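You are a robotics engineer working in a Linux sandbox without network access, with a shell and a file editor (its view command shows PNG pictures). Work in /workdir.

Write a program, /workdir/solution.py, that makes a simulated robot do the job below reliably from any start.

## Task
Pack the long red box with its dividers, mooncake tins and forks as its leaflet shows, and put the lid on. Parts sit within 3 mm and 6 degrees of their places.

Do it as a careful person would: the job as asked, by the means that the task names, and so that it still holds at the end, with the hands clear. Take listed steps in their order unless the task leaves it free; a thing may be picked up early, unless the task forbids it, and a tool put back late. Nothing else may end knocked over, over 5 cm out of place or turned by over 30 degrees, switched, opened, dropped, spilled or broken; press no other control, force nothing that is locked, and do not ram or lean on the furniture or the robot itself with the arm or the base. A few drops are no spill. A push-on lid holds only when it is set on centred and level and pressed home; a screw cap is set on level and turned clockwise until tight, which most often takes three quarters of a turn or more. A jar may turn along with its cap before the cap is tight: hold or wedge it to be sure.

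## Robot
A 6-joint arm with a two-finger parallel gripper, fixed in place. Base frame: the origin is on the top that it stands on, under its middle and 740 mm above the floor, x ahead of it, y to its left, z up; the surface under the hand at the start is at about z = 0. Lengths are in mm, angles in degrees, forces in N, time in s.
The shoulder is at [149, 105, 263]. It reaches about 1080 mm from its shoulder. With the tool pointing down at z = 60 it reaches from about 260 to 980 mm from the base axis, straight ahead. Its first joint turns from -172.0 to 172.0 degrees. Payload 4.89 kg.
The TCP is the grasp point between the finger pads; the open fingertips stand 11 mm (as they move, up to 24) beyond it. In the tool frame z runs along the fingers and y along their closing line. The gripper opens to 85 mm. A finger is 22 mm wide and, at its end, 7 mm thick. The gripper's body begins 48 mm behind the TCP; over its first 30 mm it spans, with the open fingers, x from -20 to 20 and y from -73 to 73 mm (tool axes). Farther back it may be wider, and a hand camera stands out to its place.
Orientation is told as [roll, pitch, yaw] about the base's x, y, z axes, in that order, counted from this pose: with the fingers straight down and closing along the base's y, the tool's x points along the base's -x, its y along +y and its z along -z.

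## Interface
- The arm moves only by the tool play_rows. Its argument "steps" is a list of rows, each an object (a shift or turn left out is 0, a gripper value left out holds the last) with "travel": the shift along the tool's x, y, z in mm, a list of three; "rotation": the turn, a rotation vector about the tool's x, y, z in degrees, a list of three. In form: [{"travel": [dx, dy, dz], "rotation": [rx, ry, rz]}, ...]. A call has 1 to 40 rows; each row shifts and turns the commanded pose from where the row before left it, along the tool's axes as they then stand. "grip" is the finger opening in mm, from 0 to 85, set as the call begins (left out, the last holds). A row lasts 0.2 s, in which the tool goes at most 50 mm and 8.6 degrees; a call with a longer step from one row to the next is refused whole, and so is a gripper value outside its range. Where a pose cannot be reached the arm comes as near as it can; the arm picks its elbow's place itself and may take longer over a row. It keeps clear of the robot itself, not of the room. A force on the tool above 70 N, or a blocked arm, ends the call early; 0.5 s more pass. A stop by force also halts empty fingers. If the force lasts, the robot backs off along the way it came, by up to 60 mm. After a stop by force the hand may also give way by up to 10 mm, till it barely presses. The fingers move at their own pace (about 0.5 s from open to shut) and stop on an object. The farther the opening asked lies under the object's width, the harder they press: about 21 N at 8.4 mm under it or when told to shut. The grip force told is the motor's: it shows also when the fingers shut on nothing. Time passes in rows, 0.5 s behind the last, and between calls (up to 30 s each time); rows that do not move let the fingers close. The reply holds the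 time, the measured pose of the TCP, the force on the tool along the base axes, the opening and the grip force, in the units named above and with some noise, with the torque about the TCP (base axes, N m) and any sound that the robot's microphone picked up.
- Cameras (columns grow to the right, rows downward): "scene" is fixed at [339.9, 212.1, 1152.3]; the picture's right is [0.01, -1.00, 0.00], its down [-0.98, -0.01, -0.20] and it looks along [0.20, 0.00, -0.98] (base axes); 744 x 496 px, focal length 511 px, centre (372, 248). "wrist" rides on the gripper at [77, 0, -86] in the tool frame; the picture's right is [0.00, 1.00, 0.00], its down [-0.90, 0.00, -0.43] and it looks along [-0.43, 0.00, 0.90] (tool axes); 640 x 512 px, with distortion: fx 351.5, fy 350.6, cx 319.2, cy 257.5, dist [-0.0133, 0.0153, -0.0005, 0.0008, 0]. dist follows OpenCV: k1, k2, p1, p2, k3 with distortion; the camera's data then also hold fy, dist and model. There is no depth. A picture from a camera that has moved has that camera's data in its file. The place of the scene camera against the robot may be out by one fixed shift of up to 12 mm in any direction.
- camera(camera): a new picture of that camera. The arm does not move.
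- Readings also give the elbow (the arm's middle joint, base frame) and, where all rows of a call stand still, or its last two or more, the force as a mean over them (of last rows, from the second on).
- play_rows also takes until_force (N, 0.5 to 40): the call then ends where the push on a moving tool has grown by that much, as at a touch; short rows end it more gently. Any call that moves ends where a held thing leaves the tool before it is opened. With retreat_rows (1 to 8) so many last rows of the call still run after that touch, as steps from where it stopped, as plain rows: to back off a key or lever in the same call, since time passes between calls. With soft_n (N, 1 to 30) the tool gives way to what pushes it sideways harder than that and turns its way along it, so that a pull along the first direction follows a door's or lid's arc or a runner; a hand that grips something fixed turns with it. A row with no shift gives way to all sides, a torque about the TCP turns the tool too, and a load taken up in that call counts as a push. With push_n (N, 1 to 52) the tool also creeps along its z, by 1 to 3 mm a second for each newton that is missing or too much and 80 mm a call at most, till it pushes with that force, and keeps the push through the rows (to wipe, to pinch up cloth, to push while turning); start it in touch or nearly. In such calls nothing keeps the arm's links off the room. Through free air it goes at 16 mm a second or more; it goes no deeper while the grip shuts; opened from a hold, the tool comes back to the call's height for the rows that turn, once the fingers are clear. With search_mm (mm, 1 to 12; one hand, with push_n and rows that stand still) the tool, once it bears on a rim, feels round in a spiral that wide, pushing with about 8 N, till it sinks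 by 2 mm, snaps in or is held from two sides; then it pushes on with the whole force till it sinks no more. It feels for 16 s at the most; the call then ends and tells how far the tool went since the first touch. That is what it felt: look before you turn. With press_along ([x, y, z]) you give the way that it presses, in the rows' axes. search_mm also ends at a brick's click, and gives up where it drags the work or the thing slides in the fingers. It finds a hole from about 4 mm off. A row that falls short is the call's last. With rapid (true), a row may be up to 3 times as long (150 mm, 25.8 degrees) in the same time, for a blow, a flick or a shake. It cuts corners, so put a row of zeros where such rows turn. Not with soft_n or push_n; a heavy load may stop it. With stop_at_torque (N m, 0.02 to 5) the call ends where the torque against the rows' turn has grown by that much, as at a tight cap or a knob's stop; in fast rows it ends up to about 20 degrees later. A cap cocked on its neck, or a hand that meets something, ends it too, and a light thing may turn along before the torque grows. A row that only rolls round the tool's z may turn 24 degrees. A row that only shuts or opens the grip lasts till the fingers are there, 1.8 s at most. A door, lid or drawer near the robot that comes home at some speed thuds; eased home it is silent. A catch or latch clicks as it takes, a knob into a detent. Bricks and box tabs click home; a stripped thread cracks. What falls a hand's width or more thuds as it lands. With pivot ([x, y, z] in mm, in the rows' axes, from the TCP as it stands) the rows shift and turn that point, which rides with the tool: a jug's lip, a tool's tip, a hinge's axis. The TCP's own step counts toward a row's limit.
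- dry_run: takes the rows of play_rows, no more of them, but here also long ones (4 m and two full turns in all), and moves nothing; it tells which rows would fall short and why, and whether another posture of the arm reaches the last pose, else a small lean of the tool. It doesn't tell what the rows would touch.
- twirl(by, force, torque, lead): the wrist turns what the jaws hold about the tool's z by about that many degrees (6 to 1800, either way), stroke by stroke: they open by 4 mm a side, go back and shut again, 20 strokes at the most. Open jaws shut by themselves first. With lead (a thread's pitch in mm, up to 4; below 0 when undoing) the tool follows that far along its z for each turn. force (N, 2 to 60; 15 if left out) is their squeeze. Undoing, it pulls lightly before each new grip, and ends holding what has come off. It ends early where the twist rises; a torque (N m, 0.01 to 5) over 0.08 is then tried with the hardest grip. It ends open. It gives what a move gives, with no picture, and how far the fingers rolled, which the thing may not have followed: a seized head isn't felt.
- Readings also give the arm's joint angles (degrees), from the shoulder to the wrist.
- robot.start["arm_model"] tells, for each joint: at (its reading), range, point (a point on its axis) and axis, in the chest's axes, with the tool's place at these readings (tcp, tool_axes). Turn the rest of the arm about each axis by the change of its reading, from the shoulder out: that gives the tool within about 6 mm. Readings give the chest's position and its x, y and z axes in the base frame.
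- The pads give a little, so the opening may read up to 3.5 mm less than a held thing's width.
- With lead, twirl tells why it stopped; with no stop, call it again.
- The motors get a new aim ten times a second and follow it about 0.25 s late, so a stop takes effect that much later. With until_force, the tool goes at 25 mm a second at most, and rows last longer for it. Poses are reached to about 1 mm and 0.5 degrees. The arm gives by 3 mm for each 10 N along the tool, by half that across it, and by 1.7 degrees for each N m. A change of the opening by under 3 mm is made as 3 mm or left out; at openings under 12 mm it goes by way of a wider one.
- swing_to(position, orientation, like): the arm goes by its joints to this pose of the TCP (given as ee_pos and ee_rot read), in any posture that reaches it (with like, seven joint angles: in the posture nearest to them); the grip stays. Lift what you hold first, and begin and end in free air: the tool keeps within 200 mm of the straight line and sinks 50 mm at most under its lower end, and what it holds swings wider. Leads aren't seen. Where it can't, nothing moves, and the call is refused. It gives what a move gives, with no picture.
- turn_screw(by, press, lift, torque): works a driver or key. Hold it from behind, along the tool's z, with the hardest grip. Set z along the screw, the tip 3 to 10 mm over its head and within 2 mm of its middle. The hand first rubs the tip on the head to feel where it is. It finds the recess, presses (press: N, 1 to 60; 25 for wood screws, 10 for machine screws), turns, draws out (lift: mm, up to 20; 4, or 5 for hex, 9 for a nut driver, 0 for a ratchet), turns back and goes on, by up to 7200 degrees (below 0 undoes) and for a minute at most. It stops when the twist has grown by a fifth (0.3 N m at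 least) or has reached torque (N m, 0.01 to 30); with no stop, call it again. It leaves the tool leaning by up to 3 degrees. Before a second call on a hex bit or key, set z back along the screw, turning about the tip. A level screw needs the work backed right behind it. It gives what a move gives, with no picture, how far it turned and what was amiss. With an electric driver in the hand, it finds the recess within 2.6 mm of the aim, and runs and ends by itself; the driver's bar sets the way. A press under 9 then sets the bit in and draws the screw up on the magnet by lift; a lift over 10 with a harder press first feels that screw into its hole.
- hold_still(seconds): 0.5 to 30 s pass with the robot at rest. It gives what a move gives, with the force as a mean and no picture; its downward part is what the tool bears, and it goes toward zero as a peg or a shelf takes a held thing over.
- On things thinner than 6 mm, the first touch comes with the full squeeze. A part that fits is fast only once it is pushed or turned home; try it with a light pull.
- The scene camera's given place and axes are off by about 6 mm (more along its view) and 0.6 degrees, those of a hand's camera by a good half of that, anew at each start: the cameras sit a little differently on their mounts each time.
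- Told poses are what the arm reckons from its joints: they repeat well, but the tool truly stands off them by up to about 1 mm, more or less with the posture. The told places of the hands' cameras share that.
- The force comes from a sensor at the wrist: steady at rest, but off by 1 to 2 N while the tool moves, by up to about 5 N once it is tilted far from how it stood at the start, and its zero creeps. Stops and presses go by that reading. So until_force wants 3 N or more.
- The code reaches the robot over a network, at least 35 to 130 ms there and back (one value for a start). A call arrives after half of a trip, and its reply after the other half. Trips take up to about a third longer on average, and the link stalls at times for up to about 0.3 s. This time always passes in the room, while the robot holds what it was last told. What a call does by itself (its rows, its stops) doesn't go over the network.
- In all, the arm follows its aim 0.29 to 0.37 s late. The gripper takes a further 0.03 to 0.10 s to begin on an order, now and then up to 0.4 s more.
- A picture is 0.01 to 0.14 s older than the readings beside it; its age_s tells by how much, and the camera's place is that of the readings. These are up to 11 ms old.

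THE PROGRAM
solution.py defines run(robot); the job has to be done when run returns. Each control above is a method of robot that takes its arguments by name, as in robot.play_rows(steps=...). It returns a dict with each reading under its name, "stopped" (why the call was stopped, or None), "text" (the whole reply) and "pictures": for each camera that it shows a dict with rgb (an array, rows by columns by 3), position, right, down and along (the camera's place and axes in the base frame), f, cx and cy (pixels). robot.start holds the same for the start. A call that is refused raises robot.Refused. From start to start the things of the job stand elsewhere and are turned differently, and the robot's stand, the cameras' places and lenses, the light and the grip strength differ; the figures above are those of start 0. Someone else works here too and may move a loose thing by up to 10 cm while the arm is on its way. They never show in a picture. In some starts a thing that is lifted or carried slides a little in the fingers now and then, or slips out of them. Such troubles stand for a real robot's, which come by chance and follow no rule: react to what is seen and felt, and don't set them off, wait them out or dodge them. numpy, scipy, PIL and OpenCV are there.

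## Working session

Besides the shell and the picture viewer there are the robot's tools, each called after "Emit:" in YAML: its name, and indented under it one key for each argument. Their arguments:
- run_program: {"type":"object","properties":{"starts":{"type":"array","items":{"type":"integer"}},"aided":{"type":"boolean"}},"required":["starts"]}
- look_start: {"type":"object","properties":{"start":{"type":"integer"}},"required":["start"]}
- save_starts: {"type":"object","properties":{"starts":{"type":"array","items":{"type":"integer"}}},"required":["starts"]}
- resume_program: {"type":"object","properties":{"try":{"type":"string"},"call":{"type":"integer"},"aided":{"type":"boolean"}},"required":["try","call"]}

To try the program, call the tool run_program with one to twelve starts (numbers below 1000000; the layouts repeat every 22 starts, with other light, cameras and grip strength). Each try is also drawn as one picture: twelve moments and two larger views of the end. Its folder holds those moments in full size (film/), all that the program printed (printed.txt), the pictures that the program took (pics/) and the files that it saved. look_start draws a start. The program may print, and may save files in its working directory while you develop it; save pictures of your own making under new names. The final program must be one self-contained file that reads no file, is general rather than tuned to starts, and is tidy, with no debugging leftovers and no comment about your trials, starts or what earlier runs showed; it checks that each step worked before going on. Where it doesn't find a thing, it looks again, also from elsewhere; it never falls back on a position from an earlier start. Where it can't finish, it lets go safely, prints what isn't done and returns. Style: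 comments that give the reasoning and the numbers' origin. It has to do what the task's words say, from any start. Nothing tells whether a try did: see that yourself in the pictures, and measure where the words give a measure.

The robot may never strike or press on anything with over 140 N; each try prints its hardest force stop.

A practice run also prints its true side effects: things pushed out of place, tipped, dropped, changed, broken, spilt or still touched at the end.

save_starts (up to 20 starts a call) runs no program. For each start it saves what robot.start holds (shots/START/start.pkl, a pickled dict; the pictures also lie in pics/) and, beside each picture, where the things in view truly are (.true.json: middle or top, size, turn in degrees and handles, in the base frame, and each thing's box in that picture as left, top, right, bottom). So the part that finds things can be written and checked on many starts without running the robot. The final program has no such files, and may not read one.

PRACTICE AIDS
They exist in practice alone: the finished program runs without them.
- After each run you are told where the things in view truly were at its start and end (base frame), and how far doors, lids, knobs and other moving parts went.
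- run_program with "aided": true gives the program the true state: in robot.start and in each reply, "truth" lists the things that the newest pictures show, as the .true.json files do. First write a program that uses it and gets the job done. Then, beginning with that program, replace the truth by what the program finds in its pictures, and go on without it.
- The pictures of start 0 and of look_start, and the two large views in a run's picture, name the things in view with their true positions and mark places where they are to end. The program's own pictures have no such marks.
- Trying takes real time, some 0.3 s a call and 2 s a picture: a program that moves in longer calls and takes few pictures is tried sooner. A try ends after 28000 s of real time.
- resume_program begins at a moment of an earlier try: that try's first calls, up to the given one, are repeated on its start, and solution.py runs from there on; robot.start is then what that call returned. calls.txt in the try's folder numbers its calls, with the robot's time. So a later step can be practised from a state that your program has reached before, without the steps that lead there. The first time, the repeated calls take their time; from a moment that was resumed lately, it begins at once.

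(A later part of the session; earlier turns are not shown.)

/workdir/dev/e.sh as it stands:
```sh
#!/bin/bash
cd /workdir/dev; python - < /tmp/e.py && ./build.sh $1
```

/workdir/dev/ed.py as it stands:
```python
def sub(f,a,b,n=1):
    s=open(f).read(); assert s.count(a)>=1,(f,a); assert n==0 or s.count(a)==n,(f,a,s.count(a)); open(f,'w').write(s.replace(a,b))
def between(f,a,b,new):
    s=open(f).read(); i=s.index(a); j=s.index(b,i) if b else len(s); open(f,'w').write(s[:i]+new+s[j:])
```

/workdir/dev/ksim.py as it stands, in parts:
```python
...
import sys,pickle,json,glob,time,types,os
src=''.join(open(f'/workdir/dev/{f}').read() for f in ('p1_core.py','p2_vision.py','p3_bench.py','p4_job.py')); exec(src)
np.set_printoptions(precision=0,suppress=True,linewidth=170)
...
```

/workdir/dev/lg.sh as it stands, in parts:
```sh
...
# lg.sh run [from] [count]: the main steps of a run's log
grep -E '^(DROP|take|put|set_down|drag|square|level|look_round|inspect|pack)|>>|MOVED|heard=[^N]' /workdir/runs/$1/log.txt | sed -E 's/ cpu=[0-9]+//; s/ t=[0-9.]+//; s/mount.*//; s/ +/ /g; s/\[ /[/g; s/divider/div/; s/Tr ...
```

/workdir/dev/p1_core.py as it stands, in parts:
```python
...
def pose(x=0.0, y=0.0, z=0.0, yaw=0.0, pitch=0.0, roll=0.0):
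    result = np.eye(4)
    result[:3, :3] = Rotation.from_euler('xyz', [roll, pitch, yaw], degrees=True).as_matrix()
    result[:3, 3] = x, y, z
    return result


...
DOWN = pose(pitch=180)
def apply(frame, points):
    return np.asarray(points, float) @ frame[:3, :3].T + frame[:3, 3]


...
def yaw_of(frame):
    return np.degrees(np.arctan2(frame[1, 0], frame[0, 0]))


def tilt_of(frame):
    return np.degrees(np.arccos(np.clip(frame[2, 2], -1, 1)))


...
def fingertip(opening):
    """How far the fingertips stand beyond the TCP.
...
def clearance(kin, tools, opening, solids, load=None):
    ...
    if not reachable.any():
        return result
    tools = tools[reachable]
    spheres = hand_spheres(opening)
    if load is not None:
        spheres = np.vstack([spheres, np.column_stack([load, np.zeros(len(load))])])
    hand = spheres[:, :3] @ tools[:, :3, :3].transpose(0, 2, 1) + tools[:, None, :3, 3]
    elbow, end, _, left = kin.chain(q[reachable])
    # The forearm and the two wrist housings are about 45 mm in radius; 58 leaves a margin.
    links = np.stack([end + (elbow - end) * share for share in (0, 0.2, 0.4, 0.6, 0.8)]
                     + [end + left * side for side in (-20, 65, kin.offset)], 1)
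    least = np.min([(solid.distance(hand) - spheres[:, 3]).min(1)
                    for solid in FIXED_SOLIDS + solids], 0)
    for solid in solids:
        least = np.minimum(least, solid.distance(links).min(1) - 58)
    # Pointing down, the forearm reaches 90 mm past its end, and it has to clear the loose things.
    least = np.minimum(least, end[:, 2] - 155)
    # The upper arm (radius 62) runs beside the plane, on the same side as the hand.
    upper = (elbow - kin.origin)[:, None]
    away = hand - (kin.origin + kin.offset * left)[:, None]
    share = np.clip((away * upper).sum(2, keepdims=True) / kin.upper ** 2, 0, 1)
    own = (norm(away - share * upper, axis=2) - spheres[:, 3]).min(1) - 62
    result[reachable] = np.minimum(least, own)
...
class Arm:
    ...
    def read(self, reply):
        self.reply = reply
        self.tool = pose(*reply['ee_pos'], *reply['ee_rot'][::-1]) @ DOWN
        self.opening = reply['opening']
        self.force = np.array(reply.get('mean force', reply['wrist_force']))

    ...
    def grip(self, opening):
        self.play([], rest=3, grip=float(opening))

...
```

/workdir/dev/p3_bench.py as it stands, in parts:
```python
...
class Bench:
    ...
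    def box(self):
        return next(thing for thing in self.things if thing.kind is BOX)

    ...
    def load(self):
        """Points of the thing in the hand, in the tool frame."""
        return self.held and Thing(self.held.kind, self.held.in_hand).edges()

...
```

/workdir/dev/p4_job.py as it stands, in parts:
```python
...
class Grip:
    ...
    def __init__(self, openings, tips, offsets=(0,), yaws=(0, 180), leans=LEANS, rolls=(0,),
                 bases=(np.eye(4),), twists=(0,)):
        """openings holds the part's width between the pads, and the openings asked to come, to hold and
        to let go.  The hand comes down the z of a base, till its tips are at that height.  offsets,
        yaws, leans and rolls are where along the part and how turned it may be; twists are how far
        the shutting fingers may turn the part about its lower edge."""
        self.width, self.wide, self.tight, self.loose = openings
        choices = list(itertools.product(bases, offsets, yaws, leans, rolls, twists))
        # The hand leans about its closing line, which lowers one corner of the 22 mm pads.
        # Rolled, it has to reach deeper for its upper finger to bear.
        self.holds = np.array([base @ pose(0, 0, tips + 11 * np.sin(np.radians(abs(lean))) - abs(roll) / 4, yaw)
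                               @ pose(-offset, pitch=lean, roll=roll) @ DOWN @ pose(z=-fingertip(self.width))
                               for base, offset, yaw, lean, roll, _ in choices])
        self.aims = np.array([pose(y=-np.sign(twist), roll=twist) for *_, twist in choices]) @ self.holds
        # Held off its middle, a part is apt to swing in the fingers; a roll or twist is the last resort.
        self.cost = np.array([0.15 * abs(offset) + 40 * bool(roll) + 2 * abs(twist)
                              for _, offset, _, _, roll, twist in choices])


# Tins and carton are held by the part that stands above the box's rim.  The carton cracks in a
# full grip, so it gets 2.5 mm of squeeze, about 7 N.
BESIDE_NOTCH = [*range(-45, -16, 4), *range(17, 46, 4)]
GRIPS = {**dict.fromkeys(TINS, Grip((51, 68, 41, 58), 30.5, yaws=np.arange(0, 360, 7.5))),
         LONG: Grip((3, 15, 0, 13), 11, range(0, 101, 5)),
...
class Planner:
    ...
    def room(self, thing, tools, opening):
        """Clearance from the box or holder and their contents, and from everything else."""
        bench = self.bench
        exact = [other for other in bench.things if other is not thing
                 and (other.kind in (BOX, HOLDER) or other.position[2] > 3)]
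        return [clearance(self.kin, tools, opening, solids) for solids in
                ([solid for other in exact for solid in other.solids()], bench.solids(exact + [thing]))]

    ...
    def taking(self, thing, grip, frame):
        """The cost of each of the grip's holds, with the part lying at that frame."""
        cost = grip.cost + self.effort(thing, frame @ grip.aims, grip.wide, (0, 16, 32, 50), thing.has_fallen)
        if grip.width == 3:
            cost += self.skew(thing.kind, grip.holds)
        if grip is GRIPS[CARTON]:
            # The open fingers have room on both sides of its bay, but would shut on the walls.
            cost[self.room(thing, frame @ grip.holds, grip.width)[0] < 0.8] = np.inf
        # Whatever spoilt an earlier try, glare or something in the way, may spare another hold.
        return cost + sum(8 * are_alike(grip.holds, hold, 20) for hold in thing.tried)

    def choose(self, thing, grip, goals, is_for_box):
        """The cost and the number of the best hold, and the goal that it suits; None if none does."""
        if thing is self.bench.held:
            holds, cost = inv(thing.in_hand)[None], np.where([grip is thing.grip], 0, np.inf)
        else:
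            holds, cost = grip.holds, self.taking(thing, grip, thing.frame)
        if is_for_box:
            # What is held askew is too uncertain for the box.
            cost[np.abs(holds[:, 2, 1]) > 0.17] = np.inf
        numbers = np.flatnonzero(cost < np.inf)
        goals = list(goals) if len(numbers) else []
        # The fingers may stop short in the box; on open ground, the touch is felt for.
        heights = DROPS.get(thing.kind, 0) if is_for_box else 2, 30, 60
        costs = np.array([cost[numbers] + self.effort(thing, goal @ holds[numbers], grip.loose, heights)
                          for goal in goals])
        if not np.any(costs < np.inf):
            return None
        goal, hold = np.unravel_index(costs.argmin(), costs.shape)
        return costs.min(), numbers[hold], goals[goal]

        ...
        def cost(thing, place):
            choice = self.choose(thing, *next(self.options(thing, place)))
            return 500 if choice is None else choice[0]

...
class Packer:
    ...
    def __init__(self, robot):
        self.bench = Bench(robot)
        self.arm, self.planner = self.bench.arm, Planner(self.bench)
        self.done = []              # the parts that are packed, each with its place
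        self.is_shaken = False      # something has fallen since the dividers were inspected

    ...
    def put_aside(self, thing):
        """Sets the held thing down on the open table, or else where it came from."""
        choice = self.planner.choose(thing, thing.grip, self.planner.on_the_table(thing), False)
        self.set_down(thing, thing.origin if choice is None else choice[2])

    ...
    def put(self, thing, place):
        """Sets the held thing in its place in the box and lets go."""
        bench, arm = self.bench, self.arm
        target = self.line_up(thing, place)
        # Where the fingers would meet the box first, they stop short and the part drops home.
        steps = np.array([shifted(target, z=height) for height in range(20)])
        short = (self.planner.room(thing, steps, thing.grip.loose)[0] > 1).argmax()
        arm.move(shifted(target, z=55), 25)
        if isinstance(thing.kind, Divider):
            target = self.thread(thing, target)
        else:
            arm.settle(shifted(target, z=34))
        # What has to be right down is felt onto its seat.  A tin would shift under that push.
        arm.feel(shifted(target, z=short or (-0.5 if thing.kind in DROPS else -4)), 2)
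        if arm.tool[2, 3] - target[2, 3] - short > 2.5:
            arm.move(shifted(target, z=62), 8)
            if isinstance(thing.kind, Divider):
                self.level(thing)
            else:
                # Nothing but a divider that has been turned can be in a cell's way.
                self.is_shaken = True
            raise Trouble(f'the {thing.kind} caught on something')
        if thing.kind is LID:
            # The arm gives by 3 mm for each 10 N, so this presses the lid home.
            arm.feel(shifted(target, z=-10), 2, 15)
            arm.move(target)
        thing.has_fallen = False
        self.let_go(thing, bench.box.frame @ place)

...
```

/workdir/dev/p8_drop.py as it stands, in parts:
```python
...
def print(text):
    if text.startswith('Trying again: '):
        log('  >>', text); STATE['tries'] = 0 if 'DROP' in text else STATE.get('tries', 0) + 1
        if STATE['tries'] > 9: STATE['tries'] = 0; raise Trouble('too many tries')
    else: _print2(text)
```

```bash
cd /workdir/dev; cat > /tmp/e.py <<'E'
from ed import *
sub('p1_core.py',"""    # The forearm and the two wrist housings are about 45 mm in radius; 58 leaves a margin.
    links = np.stack([end + (elbow - end) * share for share in (0, 0.2, 0.4, 0.6, 0.8)]
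""","""    # The forearm and the two wrist housings are about 45 mm in radius; 54 leaves a margin.
    links = np.stack([end + (elbow - end) * share for share in np.linspace(0, 0.8, 8)]
""")
sub('p1_core.py',".min(1) - 58)",".min(1) - 54)")
sub('p4_job.py',"yaws=np.arange(0, 360, 7.5)","yaws=range(0, 360, 5)")
between('p4_job.py','        """openings holds the part','        # Held off its middle','''        """openings holds the part's width between the pads, and the openings asked to come, to hold and
        to let go.  The hand comes down the z of a base, till its tips are at that height.  offsets,
        yaws, leans and rolls are where along the part and how turned it may be; twists are how far
        the shutting fingers may turn the part about its lower edge."""
        self.width, self.wide, self.tight, self.loose = openings
        choices = list(itertools.product(bases, offsets, yaws, leans, rolls, twists))
        holds, aims = [], []
        for base, offset, yaw, lean, roll, twist in choices:
            # The hand leans about its closing line, which lowers one corner of the 22 mm pads.
            # Rolled, it has to reach deeper for its upper finger to bear.
            height = tips + 11 * np.sin(np.radians(abs(lean))) - abs(roll) / 4
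            at_tips = base @ pose(0, 0, height, yaw) @ pose(-offset, pitch=lean)
            to_tcp = DOWN @ pose(z=-fingertip(self.width))
            # Whichever way the hand is aimed, the part ends up flat against the pads.
            holds.append(at_tips @ to_tcp)
            aims.append(pose(y=-np.sign(twist), roll=twist) @ at_tips @ pose(roll=roll) @ to_tcp)
        self.holds, self.aims = np.array(holds), np.array(aims)
''')
sub('p4_job.py',"""        if is_for_box:
            # What is held askew is too uncertain for the box.
            cost[np.abs(holds[:, 2, 1]) > 0.17] = np.inf
""","")
sub('p4_job.py',"self.room(thing, frame @ grip.holds, grip.width)[0]","self.room(thing, frame @ grip.aims, grip.width)[0]")
E
./e.sh; (python ksim.py 0 16 4 8 > /tmp/k0 & python ksim.py 0 20 19 5 > /tmp/k1; wait); cut -c1-190 /tmp/k0 /tmp/k1
```

```text
2449 ../solution.py
16 ok 111s pts 23409 rows 1547 ['gold tin plain lean 40 off 0']
4 ok 197s pts 17758 rows 1476 []
8 ok 165s pts 14815 rows 1483 ['blue tin plain lean 30 off 0', 'green tin plain lean 20 off 0', 'fork carton plain lean 30 off 48']
20 ok 117s pts 13800 rows 1518 ['short divider plain lean 40 off 17', 'red tin plain lean 30 off 0', 'blue tin plain lean 20 off 0']
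19 ok 100s pts 15807 rows 1468 ['short divider plain lean 20 off 17', 'gold tin plain lean 20 off 0', 'fork carton plain lean 23 off 12']
5 ok 192s pts 22634 rows 1557 ['gold tin plain lean 30 off 0', 'green tin plain lean 40 off 0', 'regrip green tin z0 tilt 0']
```

Emit:
run_program:
  starts: [82,86,85,70,64]
  aided: true

```text
start 82: the program ran to its end; ended at 938 s after 460 calls; force stops 0; side effects: none; picture: runs/041_start82/film.png
truly, at the start (base frame, mm): long red box middle [179.0, 498.0, 17.0], turned 68.0 degrees; long gold divider middle [329.0, 181.0, 18.0], turned -1.0 degrees; short gold divider middle [253.0, 147.0, 18.0], turned -1.0 degrees; short gold divider middle [403.0, 144.0, 18.0], turned -1.0 degrees; short gold divider middle [403.0, 109.0, 18.0], turned -1.0 degrees; fork carton middle [322.0, 48.0, 19.0], turned 95.0 degrees; red mooncake tin middle [364.0, 753.0, 21.0], turned -120.0 degrees; red mooncake tin middle [109.0, 726.0, 21.0], turned -178.0 degrees; gold mooncake tin middle [255.0, 843.0, 21.0], turned -31.0 degrees; gold mooncake tin middle [702.0, 804.0, 21.0], turned -114.0 degrees; green mooncake tin middle [451.0, 774.0, 21.0], turned 69.0 degrees; green mooncake tin middle [624.0, 779.0, 21.0], turned -84.0 degrees; blue mooncake tin middle [433.0, 623.0, 21.0], turned 130.0 degrees; blue mooncake tin middle [602.0, 631.0, 21.0], turned 154.0 degrees; long red lid middle [418.0, 401.0, 32.0], turned -92.0 degrees
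truly, at the end (base frame, mm): long red box middle [178.0, 500.0, 17.0], turned 68.0 degrees; long red lid middle [179.0, 499.0, 44.0], turned 68.0 degrees; divider holder middle [328.0, 138.0, 7.0], turned -91.0 degrees
The box is packed and its lid is on.

start 86: the program ran to its end; ended at 938 s after 441 calls; force stops 0; side effects: none; picture: runs/041_start86/film.png
truly, at the start (base frame, mm): long red box middle [333.0, -168.0, 17.0], turned -42.0 degrees; long gold divider middle [132.0, -363.0, 18.0], turned -91.0 degrees; short gold divider middle [99.0, -288.0, 18.0], turned -91.0 degrees; short gold divider middle [96.0, -438.0, 18.0], turned -91.0 degrees; short gold divider middle [61.0, -437.0, 18.0], turned -91.0 degrees; fork carton middle [59.0, -287.0, 28.0], turned 179.0 degrees; red mooncake tin middle [872.0, -598.0, 21.0], turned 66.0 degrees; red mooncake tin middle [616.0, -498.0, 21.0], turned -26.0 degrees; gold mooncake tin middle [754.0, -109.0, 21.0], turned -6.0 degrees; gold mooncake tin middle [770.0, -511.0, 21.0], turned -173.0 degrees; green mooncake tin middle [701.0, -428.0, 21.0], turned 27.0 degrees; green mooncake tin middle [848.0, -390.0, 21.0], turned 55.0 degrees; blue mooncake tin middle [602.0, -202.0, 21.0], turned -80.0 degrees; blue mooncake tin middle [900.0, -174.0, 21.0], turned -60.0 degrees; long red lid middle [332.0, -444.0, 32.0], turned -179.0 degrees
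truly, at the end (base frame, mm): long red box middle [333.0, -168.0, 17.0], turned -42.0 degrees; long red lid middle [333.0, -169.0, 44.0], turned -42.0 degrees; divider holder middle [89.0, -362.0, 7.0], turned 179.0 degrees; lantern post middle [-20.0, -270.0, 53.0], turned 180.0 degrees; lantern post middle [-20.0, -340.0, 53.0], turned -180.0 degrees
Trying again: the green tin is not where it was
The box is packed and its lid is on.

start 85: the program ran to its end; ended at 1046 s after 506 calls; force stops 0; side effects: none; picture: runs/041_start85/film.png
truly, at the start (base frame, mm): long red box middle [492.0, -103.0, 17.0], turned 106.0 degrees; long gold divider middle [254.0, -249.0, 18.0], turned -104.0 degrees; short gold divider middle [238.0, -168.0, 18.0], turned -104.0 degrees; short gold divider middle [201.0, -313.0, 18.0], turned -104.0 degrees; short gold divider middle [167.0, -304.0, 18.0], turned -104.0 degrees; fork carton middle [200.0, -158.0, 28.0], turned 166.0 degrees; red mooncake tin middle [697.0, -132.0, 21.0], turned 92.0 degrees; red mooncake tin middle [807.0, -363.0, 21.0], turned 114.0 degrees; gold mooncake tin middle [885.0, -90.0, 21.0], turned -177.0 degrees; gold mooncake tin middle [935.0, -437.0, 21.0], turned -121.0 degrees; green mooncake tin middle [837.0, -502.0, 21.0], turned 175.0 degrees; green mooncake tin middle [720.0, -398.0, 21.0], turned 141.0 degrees; blue mooncake tin middle [905.0, -197.0, 21.0], turned -68.0 degrees; blue mooncake tin middle [902.0, -303.0, 21.0], turned 99.0 degrees; long red lid middle [479.0, -415.0, 32.0], turned 179.0 degrees; divider holder middle [213.0, -239.0, 7.0], turned 166.0 degrees
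truly, at the end (base frame, mm): long red box middle [489.0, -103.0, 17.0], turned 106.0 degrees; long red lid middle [490.0, -102.0, 44.0], turned 106.0 degrees; divider holder middle [212.0, -238.0, 7.0], turned 166.0 degrees
Trying again: the fork carton caught on something
Trying again: the fork carton does not show in the hand
Trying again: a move ended early: stopped in row 8: the held thing left the tool; the commanded pose is now th
The box is packed and its lid is on.

start 70: the program ran to its end; ended at 1034 s after 493 calls; force stops 0; side effects: none; picture: runs/041_start70/film.png
truly, at the start (base frame, mm): long red box middle [396.0, -155.0, 17.0], turned 7.0 degrees; long gold divider middle [190.0, -375.0, 18.0], turned -87.0 degrees; short gold divider middle [152.0, -302.0, 18.0], turned -87.0 degrees; short gold divider middle [158.0, -452.0, 18.0], turned -87.0 degrees; short gold divider middle [123.0, -453.0, 18.0], turned -87.0 degrees; fork carton middle [45.0, -398.0, 19.0], turned -9.0 degrees; red mooncake tin middle [665.0, -465.0, 21.0], turned -116.0 degrees; red mooncake tin middle [648.0, -237.0, 21.0], turned 2.0 degrees; gold mooncake tin middle [743.0, -71.0, 21.0], turned -147.0 degrees; gold mooncake tin middle [789.0, -369.0, 21.0], turned -41.0 degrees; green mooncake tin middle [514.0, -316.0, 21.0], turned -114.0 degrees; green mooncake tin middle [757.0, -459.0, 21.0], turned 61.0 degrees; blue mooncake tin middle [939.0, -368.0, 21.0], turned -101.0 degrees; blue mooncake tin middle [699.0, -580.0, 21.0], turned -2.0 degrees; long red lid middle [398.0, -449.0, 32.0], turned 177.0 degrees; gift set leaflet middle [349.0, -660.0, 133.0], turned -177.0 degrees
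truly, at the end (base frame, mm): long red box middle [397.0, -155.0, 17.0], turned 6.0 degrees; long red lid middle [397.0, -156.0, 44.0], turned 7.0 degrees; divider holder middle [148.0, -377.0, 7.0], turned -178.0 degrees
Trying again: the gold tin is not where it was
Trying again: the fork carton caught on something
Trying again: the fork carton caught on something
Trying again: the fork carton caught on something
Trying again: the fork carton caught on something
The box is packed and its lid is on.

start 64: the program ran to its end; ended at 896 s after 433 calls; force stops 0; side effects: none; picture: runs/041_start64/film.png
truly, at the start (base frame, mm): long red box middle [333.0, -168.0, 17.0], turned -42.0 degrees; long gold divider middle [132.0, -363.0, 18.0], turned -91.0 degrees; short gold divider middle [99.0, -288.0, 18.0], turned -91.0 degrees; short gold divider middle [96.0, -438.0, 18.0], turned -91.0 degrees; short gold divider middle [61.0, -437.0, 18.0], turned -91.0 degrees; fork carton middle [59.0, -287.0, 28.0], turned 179.0 degrees; red mooncake tin middle [872.0, -598.0, 21.0], turned 66.0 degrees; red mooncake tin middle [616.0, -498.0, 21.0], turned -26.0 degrees; gold mooncake tin middle [754.0, -109.0, 21.0], turned -6.0 degrees; gold mooncake tin middle [770.0, -511.0, 21.0], turned -173.0 degrees; green mooncake tin middle [701.0, -428.0, 21.0], turned 27.0 degrees; green mooncake tin middle [848.0, -390.0, 21.0], turned 55.0 degrees; blue mooncake tin middle [602.0, -202.0, 21.0], turned -80.0 degrees; blue mooncake tin middle [900.0, -174.0, 21.0], turned -60.0 degrees; long red lid middle [332.0, -444.0, 32.0], turned -179.0 degrees
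truly, at the end (base frame, mm): long red box middle [332.0, -170.0, 17.0], turned -42.0 degrees; long red lid middle [332.0, -171.0, 44.0], turned -42.0 degrees; divider holder middle [89.0, -362.0, 7.0], turned 179.0 degrees; lantern post middle [-20.0, -270.0, 53.0], turned 180.0 degrees; lantern post middle [-20.0, -340.0, 53.0], turned -180.0 degrees
The box is packed and its lid is on.
```

```bash
cd /workdir/dev; for s in 85 70; do awk '/^pack.*carton/{f=1} /^pack.*lid/{f=0} f' ../runs/041_start$s/log.txt | sed -E 's/ cpu=[0-9]+//; s/mount.*//; s/ +/ /g; s/sd=.*//; s/stopped=stopped in//; s/heard.*//' | grep -v 'camera\|TROUBLE\|confirm\] box' | awk '/genexpr/{if(p)next;p=1;print;next}{p=0;print}' | cut -c1-130 | head -24; echo; done; cat > /tmp/a.py <<'E'
from lib import *
for s in (85,70):
  V=pickle.load(open(f'/workdir/runs/041_start{s}/views.pkl','rb'))
  for i,v in enumerate(V):
    if v['held'] and v['things'][v['held'][0]][0]=='fork carton' and v['truth']:
        c=[x for x in v['truth'] if x['name']=='fork carton']
        f=v['tool']@v['held'][1]
        if c: print(s,i+1,v['n'],'true',c[0]['centre'],c[0]['yaw'],c[0]['tilt'],'believed',apply(f,(0,0,19)).round(1),round(yaw_of(f)-90,1),round(tilt_of(f),1),'open',v['opening'])
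E
python - < /tmp/a.py
```

```text
pack #373 t=797.5 fork carton 
locate #373 t=797.5 fork carton at [ 200. -158.2 9. ] yaw -104.4
take #375 t=802.3 fork carton at [ 199.1 -158.5 9. ] yaw -104.4 plain hold [-3.7 0. 48.4] yaw 180 lean 20 tool lean 23
 fit[confirm] fork carton q=0.90 d=[-0.5 -0.5 -0. 0. 0. -0.1] 
put #385 t=822.2 open 24.7 grip 7.7
 fit[<genexpr>] fork carton q=0.87 d=[-2.8 -0.6 -1.8 0. 0.8 -1.5] 
locate #387 t=826.5 box at [ 489.5 -104. -0. ] yaw 106.1
 #396 play_rows t=841.4 pos=[454.2, 19.2, 83.0] open=23.5 F=[1.0, 0.2, 1.2]  row 7: FORCE 
 #397 play_rows t=844.3 pos=[455.0, 19.5, 66.0] open=23.5 F=[1.1, 0.0, 1.0]  row 12: FORCE 
 #398 play_rows t=845.6 pos=[455.1, 19.6, 65.5] open=23.5 F=[0.6, 0.5, 0.6]  row 4: FORCE 
 >> Trying again: the fork carton caught on something
recover #399 t=848.1 open 23.5 at [454. 19.3 119.7]
put #400 t=849.7 open 23.5 grip 5.7
set_down #406 t=856.3 fork carton open 23.5 to [679.1 -34.3 0. ] tilt 0
 #408 play_rows t=863.4 pos=[680.0, -36.0, 48.9] open=23.5 F=[1.8, -0.6, 2.2]  row 14: FORCE 
 #409 play_rows t=864.5 pos=[679.9, -35.9, 48.2] open=23.5 F=[1.4, -0.3, 1.1]  row 3: FORCE 
 >> Trying again: the fork carton does not show in the hand
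recover #412 t=869.8 open 33.1 at [679.9 -35.8 89.6]
locate #414 t=873.8 fork carton at [679.1 -34.3 0. ] yaw 135.0
inspect_dividers #417 t=877.4 
locate #417 t=877.4 box at [ 489.1 -104.3 -0. ] yaw 106.2
 fit[<genexpr>] short divider q=1.00 d=[ 0.6 0.7 -0.1 -0.6 -0.8 16.1] 
take #419 t=880.5 fork carton at [677.1 -33.6 0. ] yaw 136.5 plain hold [-0. 0. 49.1] yaw 0 lean 0 tool lean 0
 fit[confirm] fork carton q=0.91 d=[ 0.7 0.6 0. -0. -0. -0. ] 

pack #385 t=861.0 fork carton 
locate #385 t=861.0 fork carton at [ 44.8 -398.3 0. ] yaw 81.4
take #387 t=866.0 fork carton at [ 45.1 -397.6 0. ] yaw 81.4 plain hold [ 0. -0. 50.6] yaw 180 lean 0 tool lean 12
 fit[confirm] fork carton q=0.94 d=[-0.3 -0. 0. -0. 0. 0. ] 
put #397 t=884.7 open 25.1 grip 8.4
 fit[<genexpr>] fork carton q=0.82 d=[-1.5 1.1 -1.7 0. 1.6 -0.7] 
 #405 play_rows t=898.8 pos=[527.1, -140.5, 83.5] open=25.1 F=[0.1, -0.4, 0.7]  row 8: FORCE 
 #406 play_rows t=899.9 pos=[527.0, -140.6, 83.4] open=25.1 F=[0.1, -0.4, 0.8]  row 3: FORCE 
 >> Trying again: the fork carton caught on something
recover #407 t=902.0 open 25.1 at [ 526.6 -140.6 120.9]
put #408 t=903.5 open 25.1 grip 8.2
 fit[<genexpr>] fork carton q=0.84 d=[-0.9 0. 0.2 -0. 1.7 0.6] 
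 #416 play_rows t=913.9 pos=[526.8, -140.5, 83.5] open=24.8 F=[0.9, -0.4, 0.9]  row 7: FORCE 
 #417 play_rows t=915.1 pos=[526.8, -140.6, 83.3] open=24.8 F=[0.0, -0.4, 0.6]  row 3: FORCE 
 >> Trying again: the fork carton caught on something
recover #418 t=917.2 open 24.8 at [ 527. -140.7 121.3]
put #419 t=918.7 open 24.8 grip 8.1
 fit[<genexpr>] fork carton q=0.85 d=[-0.8 -0.6 0.7 -0. 1.4 -0. ] 
 #427 play_rows t=929.2 pos=[525.9, -142.4, 83.6] open=24.8 F=[0.1, 0.0, 0.3]  row 7: FORCE 
 #428 play_rows t=930.4 pos=[525.9, -142.4, 83.2] open=24.8 F=[-0.2, -0.2, -0.5]  row 3: FORCE 
 >> Trying again: the fork carton caught on something
recover #429 t=932.5 open 24.8 at [ 525.9 -141. 120.8]
put #430 t=934.0 open 24.8 grip 6.8
 fit[<genexpr>] fork carton q=0.87 d=[-0.3 0.2 0.2 -0. 1. -0. ] 

85 83 387 true [453.0, 19.0, 86.0] 105.0 5 believed [453.3  19.6  86.4] -253.8 0.3 open 24.5
85 84 389 true [485.0, -105.0, 164.0] 106.0 21 believed [ 487.  -104.   162.3] -256.6 19.2 open 24.5
85 85 402 true [449.0, 18.0, 93.0] 108.0 14 believed [452.6  19.8  86.9] -253.8 0.2 open 23.5
85 86 404 true [451.0, 16.0, 93.0] 137.0 13 believed [453.9  19.1  87.3] -223.9 0.2 open 23.5
85 87 406 true [449.0, 21.0, 91.0] 78.0 12 believed [453.4  20.4  86.5] 76.3 0.1 open 23.5
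85 99 458 true [452.0, 20.0, 86.0] 107.0 0 believed [453.   19.3  85.6] -253.4 0.1 open 23.5
70 85 399 true [528.0, -140.0, 85.0] 6.0 11 believed [ 525.3 -140.5   84.3] 6.2 0.4 open 25.1
70 86 410 true [529.0, -139.0, 89.0] 7.0 10 believed [ 526.2 -139.8   87.2] 6.0 0.2 open 25.1
70 87 421 true [528.0, -139.0, 89.0] 7.0 9 believed [ 524.7 -139.7   86.7] 6.3 0.2 open 24.8
70 88 432 true [527.0, -139.0, 89.0] 7.0 8 believed [ 525.6 -139.9   87.4] 6.7 0.4 open 24.8
70 89 443 true [528.0, -140.0, 89.0] 6.0 7 believed [ 525.8 -140.3   87.6] 6.2 0.3 open 24.8
```

```bash
cd /workdir/dev; cat > /tmp/e.py <<'E'
from ed import *
old=open('/workdir/dev_bak_ctx7/p4_job.py').read()
a='        """openings holds the part'; b='        # Held off its middle'
between('p4_job.py',a,b,old[old.index(a):old.index(b)])
sub('p4_job.py',"""        numbers = np.flatnonzero(cost < np.inf)
""","""        if is_for_box:
            # A part may or may not turn flat against rolled pads, which is too uncertain for the box.
            cost[np.abs(holds[:, 2, 1]) > 0.13] = np.inf
        numbers = np.flatnonzero(cost < np.inf)
""")
sub('p4_job.py',"""            else:
                # Nothing but a divider that has been turned can be in a cell's way.
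                self.is_shaken = True
            raise""","""            elif self.is_shaken:
                # It sits askew in the fingers, or a divider has been turned; both need an empty hand.
                self.put_aside(thing)
            self.is_shaken |= not isinstance(thing.kind, Divider)
            raise""")
sub('p4_job.py',"# something has fallen since the dividers were inspected","# something has fallen or caught since the dividers were inspected")
E
./e.sh; diff /workdir/dev_bak_ctx7/p4_job.py p4_job.py | grep -c '^[<>]'; cat p2_vision.py | sed -n 1,330p
```

```text
2448 ../solution.py
33


# --------------------------------------------------------------------------
# Pictures
# --------------------------------------------------------------------------

# The table's wood, which is the background of every thing.
WOOD = np.float32([190, 158, 115])


def twist(step):
    """The pose for a small shift (mm) and turn (rotation vector, degrees)."""
    result = pose(*step[:3])
    result[:3, :3] = Rotation.from_rotvec(step[3:], degrees=True).as_matrix()
    return result


def blur(image, sigma):
    return cv2.GaussianBlur(image, (0, 0), sigma)


def hues(rgb):
    """Shares of red and blue, which shadows hardly change, and a little of the brightness."""
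    total = rgb.sum(-1) + 30
    return np.stack([(rgb[..., 0] + 10) / total, 2 * (rgb[..., 2] + 10) / total,
                     0.12 * np.log(total)], -1)


def is_blocked(eye, points, low, high):
    """Which lines of sight through the points cross a block, and which do so before the point."""
    with np.errstate(divide='ignore', invalid='ignore'):
        a, b = (low - eye) / (points - eye), (high - eye) / (points - eye)
    enter, leave = np.minimum(a, b).max(-1), np.maximum(a, b).min(-1)
    return enter < leave, (enter < leave) & (enter < 1) & (leave > 0)


class View:
    """A picture without lens distortion.  Its fourth channel is 1 where the room is seen."""

    def __init__(self, picture, mount=np.eye(4)):
        self.told = pose(*picture['position'])
        axes = np.column_stack([picture['right'], picture['down'], picture['along']])
        self.told[:3, :3] = Rotation.from_matrix(axes).as_matrix()
        self.camera = self.told @ mount
        self.focal = picture['f']
        self.lens = np.array([[self.focal, 0, picture['cx']],
                              [0, picture.get('fy', self.focal), picture['cy']], [0, 0, 1]])
        rgb = picture['rgb'].astype(np.float32)
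        maps = cv2.initUndistortRectifyMap(self.lens, np.array(picture.get('dist', [0.0] * 5)), None,
                                           self.lens, rgb.shape[1::-1], cv2.CV_32FC1)
        self.image = cv2.remap(np.dstack([rgb, np.ones_like(rgb[..., 0])]), *maps, cv2.INTER_CUBIC)
        np.clip(self.image, 0, 255, out=self.image)

    @property
    def eye(self):
        return self.camera[:3, 3]

    def pixels(self, points):
        local = apply(inv(self.camera), points) @ self.lens.T
        return (local[..., :2] / np.maximum(local[..., 2:], 1)).astype(np.float32)

    def pixel_size(self, points):
        return norm(points - self.eye, axis=-1) / self.focal

    def hide(self, points, margin=3):
        """Masks what a convex thing covers."""
        mask = np.zeros(self.image.shape[:2], np.uint8)
        hull = cv2.convexHull(np.round(self.pixels(points)).astype(np.int32))
        cv2.fillConvexPoly(mask, hull, 1)
        cv2.polylines(mask, [hull], True, 1, 2 * margin)
        self.image[..., 3] *= 1 - mask

    def hide_hand(self, tool, opening):
        """Masks the fingers and the palm; their outlines are traced in wrist pictures."""
        half, tip = opening / 2, fingertip(opening)
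        pad = [(11, half, tip), (11, half + 7, tip), (11, half, tip - 38), (11, half + 14, tip - 22),
               (11, half + 20, tip - 42)]
        links = [(19, half + 2, tip - 42), (19, half + 34, tip - 42), (19, 5, -66), (19, 75, -80)]
        for side in (-1, 1):
            for outline in (pad, links):
                self.hide(apply(tool, [(x * face, y * side, z)
                                       for x, y, z in outline for face in (-1, 1)]))
        self.hide(apply(tool, list(itertools.product((-30, 32), (-40, 40), (-64, -80)))))

    def at(self, points):
        """Colours at a table of points, and whether they are seen."""
        values = cv2.remap(self.image, self.pixels(points), None, cv2.INTER_LINEAR)
        return values[..., :3], values[..., 3] > 0.95

    def balance(self):
        """Takes out the light's colour and strength, going by the table's wood."""
        rgb = self.image[::4, ::4, :3][self.image[::4, ::4, 3] > 0.95]
        wood = rgb[(norm((hues(rgb) - hues(WOOD))[:, :2], axis=1) < 0.08) & (rgb.sum(1) > 150)]
        if len(wood) > 500:
            self.image[..., :3] *= WOOD / np.median(wood, 0)
        return self

    def plan(self, frame, count, step):
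        """The frame's xy plane as seen from above: (2 * count + 1) samples each way."""
        finer = int(np.clip(np.ceil(step / self.pixel_size(frame[:3, 3])), 1, 4))
        size = 2 * np.array(count) + 1
        first = -np.array(count) * step - step * (1 - 1 / finer) / 2
        grid = [[step / finer, 0, first[0]], [0, step / finer, first[1]], [0, 0, 1]]
        warp = self.lens @ (inv(self.camera) @ frame)[:3, [0, 1, 3]] @ grid
        values = cv2.warpPerspective(self.image, warp, tuple(size * finer),
                                     flags=cv2.INTER_LINEAR | cv2.WARP_INVERSE_MAP)
        values = cv2.resize(values, tuple(size), interpolation=cv2.INTER_AREA)
        return values[..., :3], values[..., 3] > 0.95


# --------------------------------------------------------------------------
# What the things look like.  All sizes are measured in rectified close-ups.
# --------------------------------------------------------------------------

# Spreads of x, y, z, roll, pitch and yaw round a first guess.
FIXED = 1e-3
STANDING = 20, 20, FIXED, FIXED, FIXED, 10      # it stands on a known level
RESTING = 10, 10, 5, 5, 5, 10                   # it may also have caught on something


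def strokes(text, x=0.0):
    """Polylines from 'x,y x,y ...; x,y ...', moved along x."""
    return [np.array([pair.split(',') for pair in part.split()], float) + [x, 0]
            for part in text.split(';')]


def scallops(radius, x=0.0):
    """The mooncake outline of twelve arcs; radius is that of their tips."""
    angle = np.radians(np.arange(0, 360.1, 2.5))
    length = radius * (0.9 + 0.1 * np.abs(np.cos(6 * angle)))
    return np.column_stack([x + length * np.cos(angle), length * np.sin(angle)])


def rectangle(x, y):
    return np.array([(x, y), (-x, y), (-x, -y), (x, -y), (x, y)], float)


def relief(image, seen, fine, coarse):
    """Local contrast alone, so that glare and shadow drop out; the widths are in samples."""
    mask = np.float32(seen)

    def mean(values, width):
        return blur(values * mask, width) / np.maximum(blur(mask, width), 1e-3)

    band = mean(image, fine) - mean(image, coarse)
    # Less than 2 % of the ink's contrast is noise.
    return mask * band / np.sqrt(mean(band ** 2, 2 * coarse) + 0.02 ** 2)


class Pattern:
    """A template for searching a level plane; features turns a plan view into its like."""

    def __init__(self, template, features, level, step):
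        self.template, self.features, self.level, self.step = template, features, level, step

    def spot(self, view, frame, radius, yaws, most=1):
        """The likeliest places round the frame, as (likeness, frame), the best first."""
        shape = self.template.shape[1::-1]
        corner = np.array(shape) // 2
        count = int(radius / self.step + norm(corner))
        plan = self.features(*view.plan(frame @ pose(z=self.level), (count, count), self.step))
        hits = []
        for yaw in yaws:
            turned = cv2.warpAffine(plan, cv2.getRotationMatrix2D((count, count), yaw, 1),
                                    plan.shape[:2], borderMode=cv2.BORDER_REPLICATE)
            # Likeness is 1 for the same pattern at the same contrast, so faint ones don't count.
            spread = (cv2.blur(turned ** 2, shape) - cv2.blur(turned, shape) ** 2
                      + self.template.var((0, 1)))[corner[1]:-corner[1], corner[0]:-corner[0]]
            likeness = (cv2.matchTemplate(turned, self.template, cv2.TM_CCOEFF)
                        * 2 / (np.atleast_3d(spread).sum(2) * np.prod(shape)))
            x, y = np.meshgrid(*[np.arange(c - count, count - c + 1) * self.step for c in corner])
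            likeness[np.hypot(x, y) > radius] = -1
            for _ in range(most):
                _, best, _, (column, row) = cv2.minMaxLoc(likeness)
                cv2.circle(likeness, (column, row), int(corner[1]), -1, -1)
                hits.append((best, frame @ pose(yaw=yaw) @ pose(x[row, column], y[row, column])))
        kept = []
        for hit in sorted(hits, key=lambda hit: -hit[0]):
            if len(kept) < most and not any(
                    (np.abs(inv(other) @ hit[1])[:2, 3] < corner * self.step).all() for _, other in kept):
                kept.append(hit)
        return kept


class Kind:
    """A kind of thing: its size and colour, and how it is searched for."""

    is_round = False
    STILL_THERE = 0.55      # where a thing is expected, a match that glare has halved will do

    def __init__(self, name, size, colour):
        self.name, self.size, self.colour = name, np.array(size, float), np.float32(colour)

    def __str__(self):
        return self.name

    def places(self, step, margin):
        """A grid in the thing's xy plane, out to a margin round it."""
        count = np.ceil((self.size[:2] / 2 + margin) / step)
        return np.dstack(np.meshgrid(*[np.arange(-n, n + 1) * step for n in count]))

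    def covers(self, places, margin=0.0):
        if self.is_round:
            return norm(places[..., :2], axis=-1) < self.size[0] / 2 + margin
        return (np.abs(places[..., :2]) < self.size[:2] / 2 + margin).all(-1)

    def spot(self, view, centre, radius, most):
        """Candidates within a radius of the centre and on its level, as (likeness, frame)."""
        return self.pattern.spot(view, pose(*centre), radius, self.yaws, most)

    def corners(self):
        if self.is_round:
            angle = np.radians(np.arange(0, 360, 30))
            outline = np.column_stack([np.cos(angle), np.sin(angle)]) * self.size[:2] / 2
        else:
            outline = rectangle(*self.size[:2] / 2)[:4]
        return np.array([(x, y, z) for x, y in outline for z in (0, self.size[2])])

    def solid(self, frame):
        return Solid(frame, self.size, self.is_round)


class Printed(Kind):
    """A thing that is measured by the print on its top."""

    GOOD = 0.65             # correlation with the print; other things stay under 0.55
    yaws = range(0, 360, 6)
    turns = [turn + nudge for turn in (0, 180) for nudge in range(-9, 10, 3)]

    def __init__(self, name, size, colour, ink, lines, detail, bare=0):
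        """lines holds (width, polylines); detail is the step at which the print is sampled;
        bare is the radius of a middle part that is left out."""
        super().__init__(name, size, colour)
        self.contrast, self.lines, self.detail = np.float32(ink) - self.colour, lines, detail
        places = self.places(detail, 0)
        self.print = self.inked(places)
        self.face = self.covers(places, -1.2) & (norm(places, axis=-1) >= bare)
        self.points = np.dstack([places, np.full(self.face.shape, self.size[2])])
        places = self.places(2.5 * detail, -2)
        self.pattern = Pattern(relief(self.inked(places), self.covers(places), 1.2, 3),
                               lambda rgb, seen: relief(self.inkiness(rgb), seen, 0.8, 3),
                               self.size[2], 2.5 * detail)

    def inked(self, places):
        """How much ink each place bears; drawn eight times as fine, for true line widths."""
        step = (places[0, 1, 0] - places[0, 0, 0]) / 8
        canvas = np.zeros(np.array(places.shape[:2]) * 8, np.uint8)
        for width, polylines in self.lines:
            curves = [np.int32(np.round((curve - places[0, 0]) / step + 3.5)) for curve in polylines]
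            cv2.polylines(canvas, curves, False, 1, max(1, round(width / step) - 1))
        return cv2.resize(np.float32(canvas), places.shape[1::-1], interpolation=cv2.INTER_AREA)

    def inkiness(self, rgb):
        return rgb @ self.contrast / (self.contrast @ self.contrast)

    def evidence(self, view, frame, reach, screens=()):
        """Compares the picture with the print, both blurred to match the reach (pixels)."""
        top = frame @ pose(z=self.size[2])
        rgb, seen = view.plan(top, np.array(self.face.shape[::-1]) // 2, self.detail)
        seen &= self.face
        if seen.sum() < 0.15 * self.face.sum():
            return NO_EVIDENCE
        pixel = view.pixel_size(top[:3, 3]) / self.detail
        sigma = max(0.4 * reach * pixel, 0.7)
        found = relief(self.inkiness(rgb), seen, sigma, sigma + 5)
        wanted = relief(blur(self.print, pixel), seen, sigma, sigma + 5)
        seen = cv2.erode(np.uint8(seen), None) > 0
        slope = np.dstack(np.gradient((found + wanted) / 2, self.detail)[::-1])[seen]
        points, found, wanted = self.points[seen], found[seen], wanted[seen]
        # A point that rises moves across the plan view, away from the camera.
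        ray = points - apply(inv(frame), view.eye)
        normals = np.column_stack([slope, -(slope * ray[:, :2]).sum(1) / ray[:, 2]])
        quality = found @ wanted / (norm(found) * norm(wanted) + 1e-6)
        # Blurred neighbours tell the same, so they share their weight.
        return points, normals / sigma, (wanted - found) / sigma, quality

    def measure(self, view, frame, radius=12):
        """The frame of a level thing near the guess, and the quality of the match."""
        frame = self.pattern.spot(view, frame, radius, self.turns)[0][1]
        return fit(self, [view], frame, reaches=(4, 3, 2, 2))[:2]

    def afloat(self, views, centre):
        """Frames of such things near the centre that show their print to the views, at any height."""
        for view in views[:3]:
            hits = [hit for level in (0, 16, 32, 48) for hit in self.spot(view, (*centre[:2], level), 200, 2)]
            for _, guess in sorted(hits, key=lambda hit: -hit[0])[:5]:
                frame, quality = self.measure(view, guess)
                if quality < 0.15:
                    continue
                frame = fit(self, [view], frame, (20, 20, 20, 8, 8, 10), (16, 12, 8, 5, 3))[0]
                # One view leaves the distance open.
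                ray = apply(frame, (0, 0, self.size[2])) - view.eye
                frame = max((shifted(frame, *ray * step / ray[2]) for step in range(-30, 31, 3)),
                            key=lambda moved: sum(self.evidence(each, moved, 5)[3] for each in views))
                frame = fit(self, views, frame, (10, 10, 10, 20, 20, 10), (12, 8, 8, 5, 5, 3, 2))[0]
                if np.median([self.evidence(each, frame, 2)[3] for each in views]) > self.GOOD - 0.1:
                    yield frame


class Tin(Printed):
    GOOD = 0.8              # a tin gives 0.85 to 0.99, the ring of another kind up to 0.7
    is_round = True
    yaws = 0, 45, 90, 135
    turns = range(0, 360, 10)

    def __init__(self, name, colour, ink, lettering):
        super().__init__(f'{name} tin', (51, 51, 42), colour, ink,
                         [(2.1, [scallops(21.1)]), (1.6, strokes(lettering))], 0.5)

    def has_hue(self, view, frame):
        """Whether the ground inside the ring has about this tin's hue, which glare leaves as it is."""
        ground = np.pad(scallops(16.5), ((0, 0), (0, 1)), constant_values=self.size[2])
        tint = np.median(view.at(apply(frame, [ground]))[0][0], 0)
        return tint.std() > 3 and np.corrcoef(tint, self.colour)[0, 1] > 0.5

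    def spot(self, view, centre, radius, most):
        return [(likeness, frame) for likeness, frame in super().spot(view, centre, radius, 12)
                if likeness > 0.25 and self.has_hue(view, frame)][:most]

    def measure(self, view, frame, radius=12):
        """The ring fits every 30 degrees and every kind of tin, so the lettering decides."""
        frame = super().measure(view, frame, radius)[0]
        rivals = [(tin, frame @ pose(yaw=turn))
                  for tin in TINS if tin.has_hue(view, frame) for turn in range(0, 360, 30)]
        tin, frame = max(rivals, key=lambda rival: rival[0].evidence(view, rival[1], 1)[3],
                         default=(None, frame))
        return fit(self, [view], frame, reaches=(2, 2))[:2] if tin is self else (frame, 0.0)


class Carton(Printed):
```

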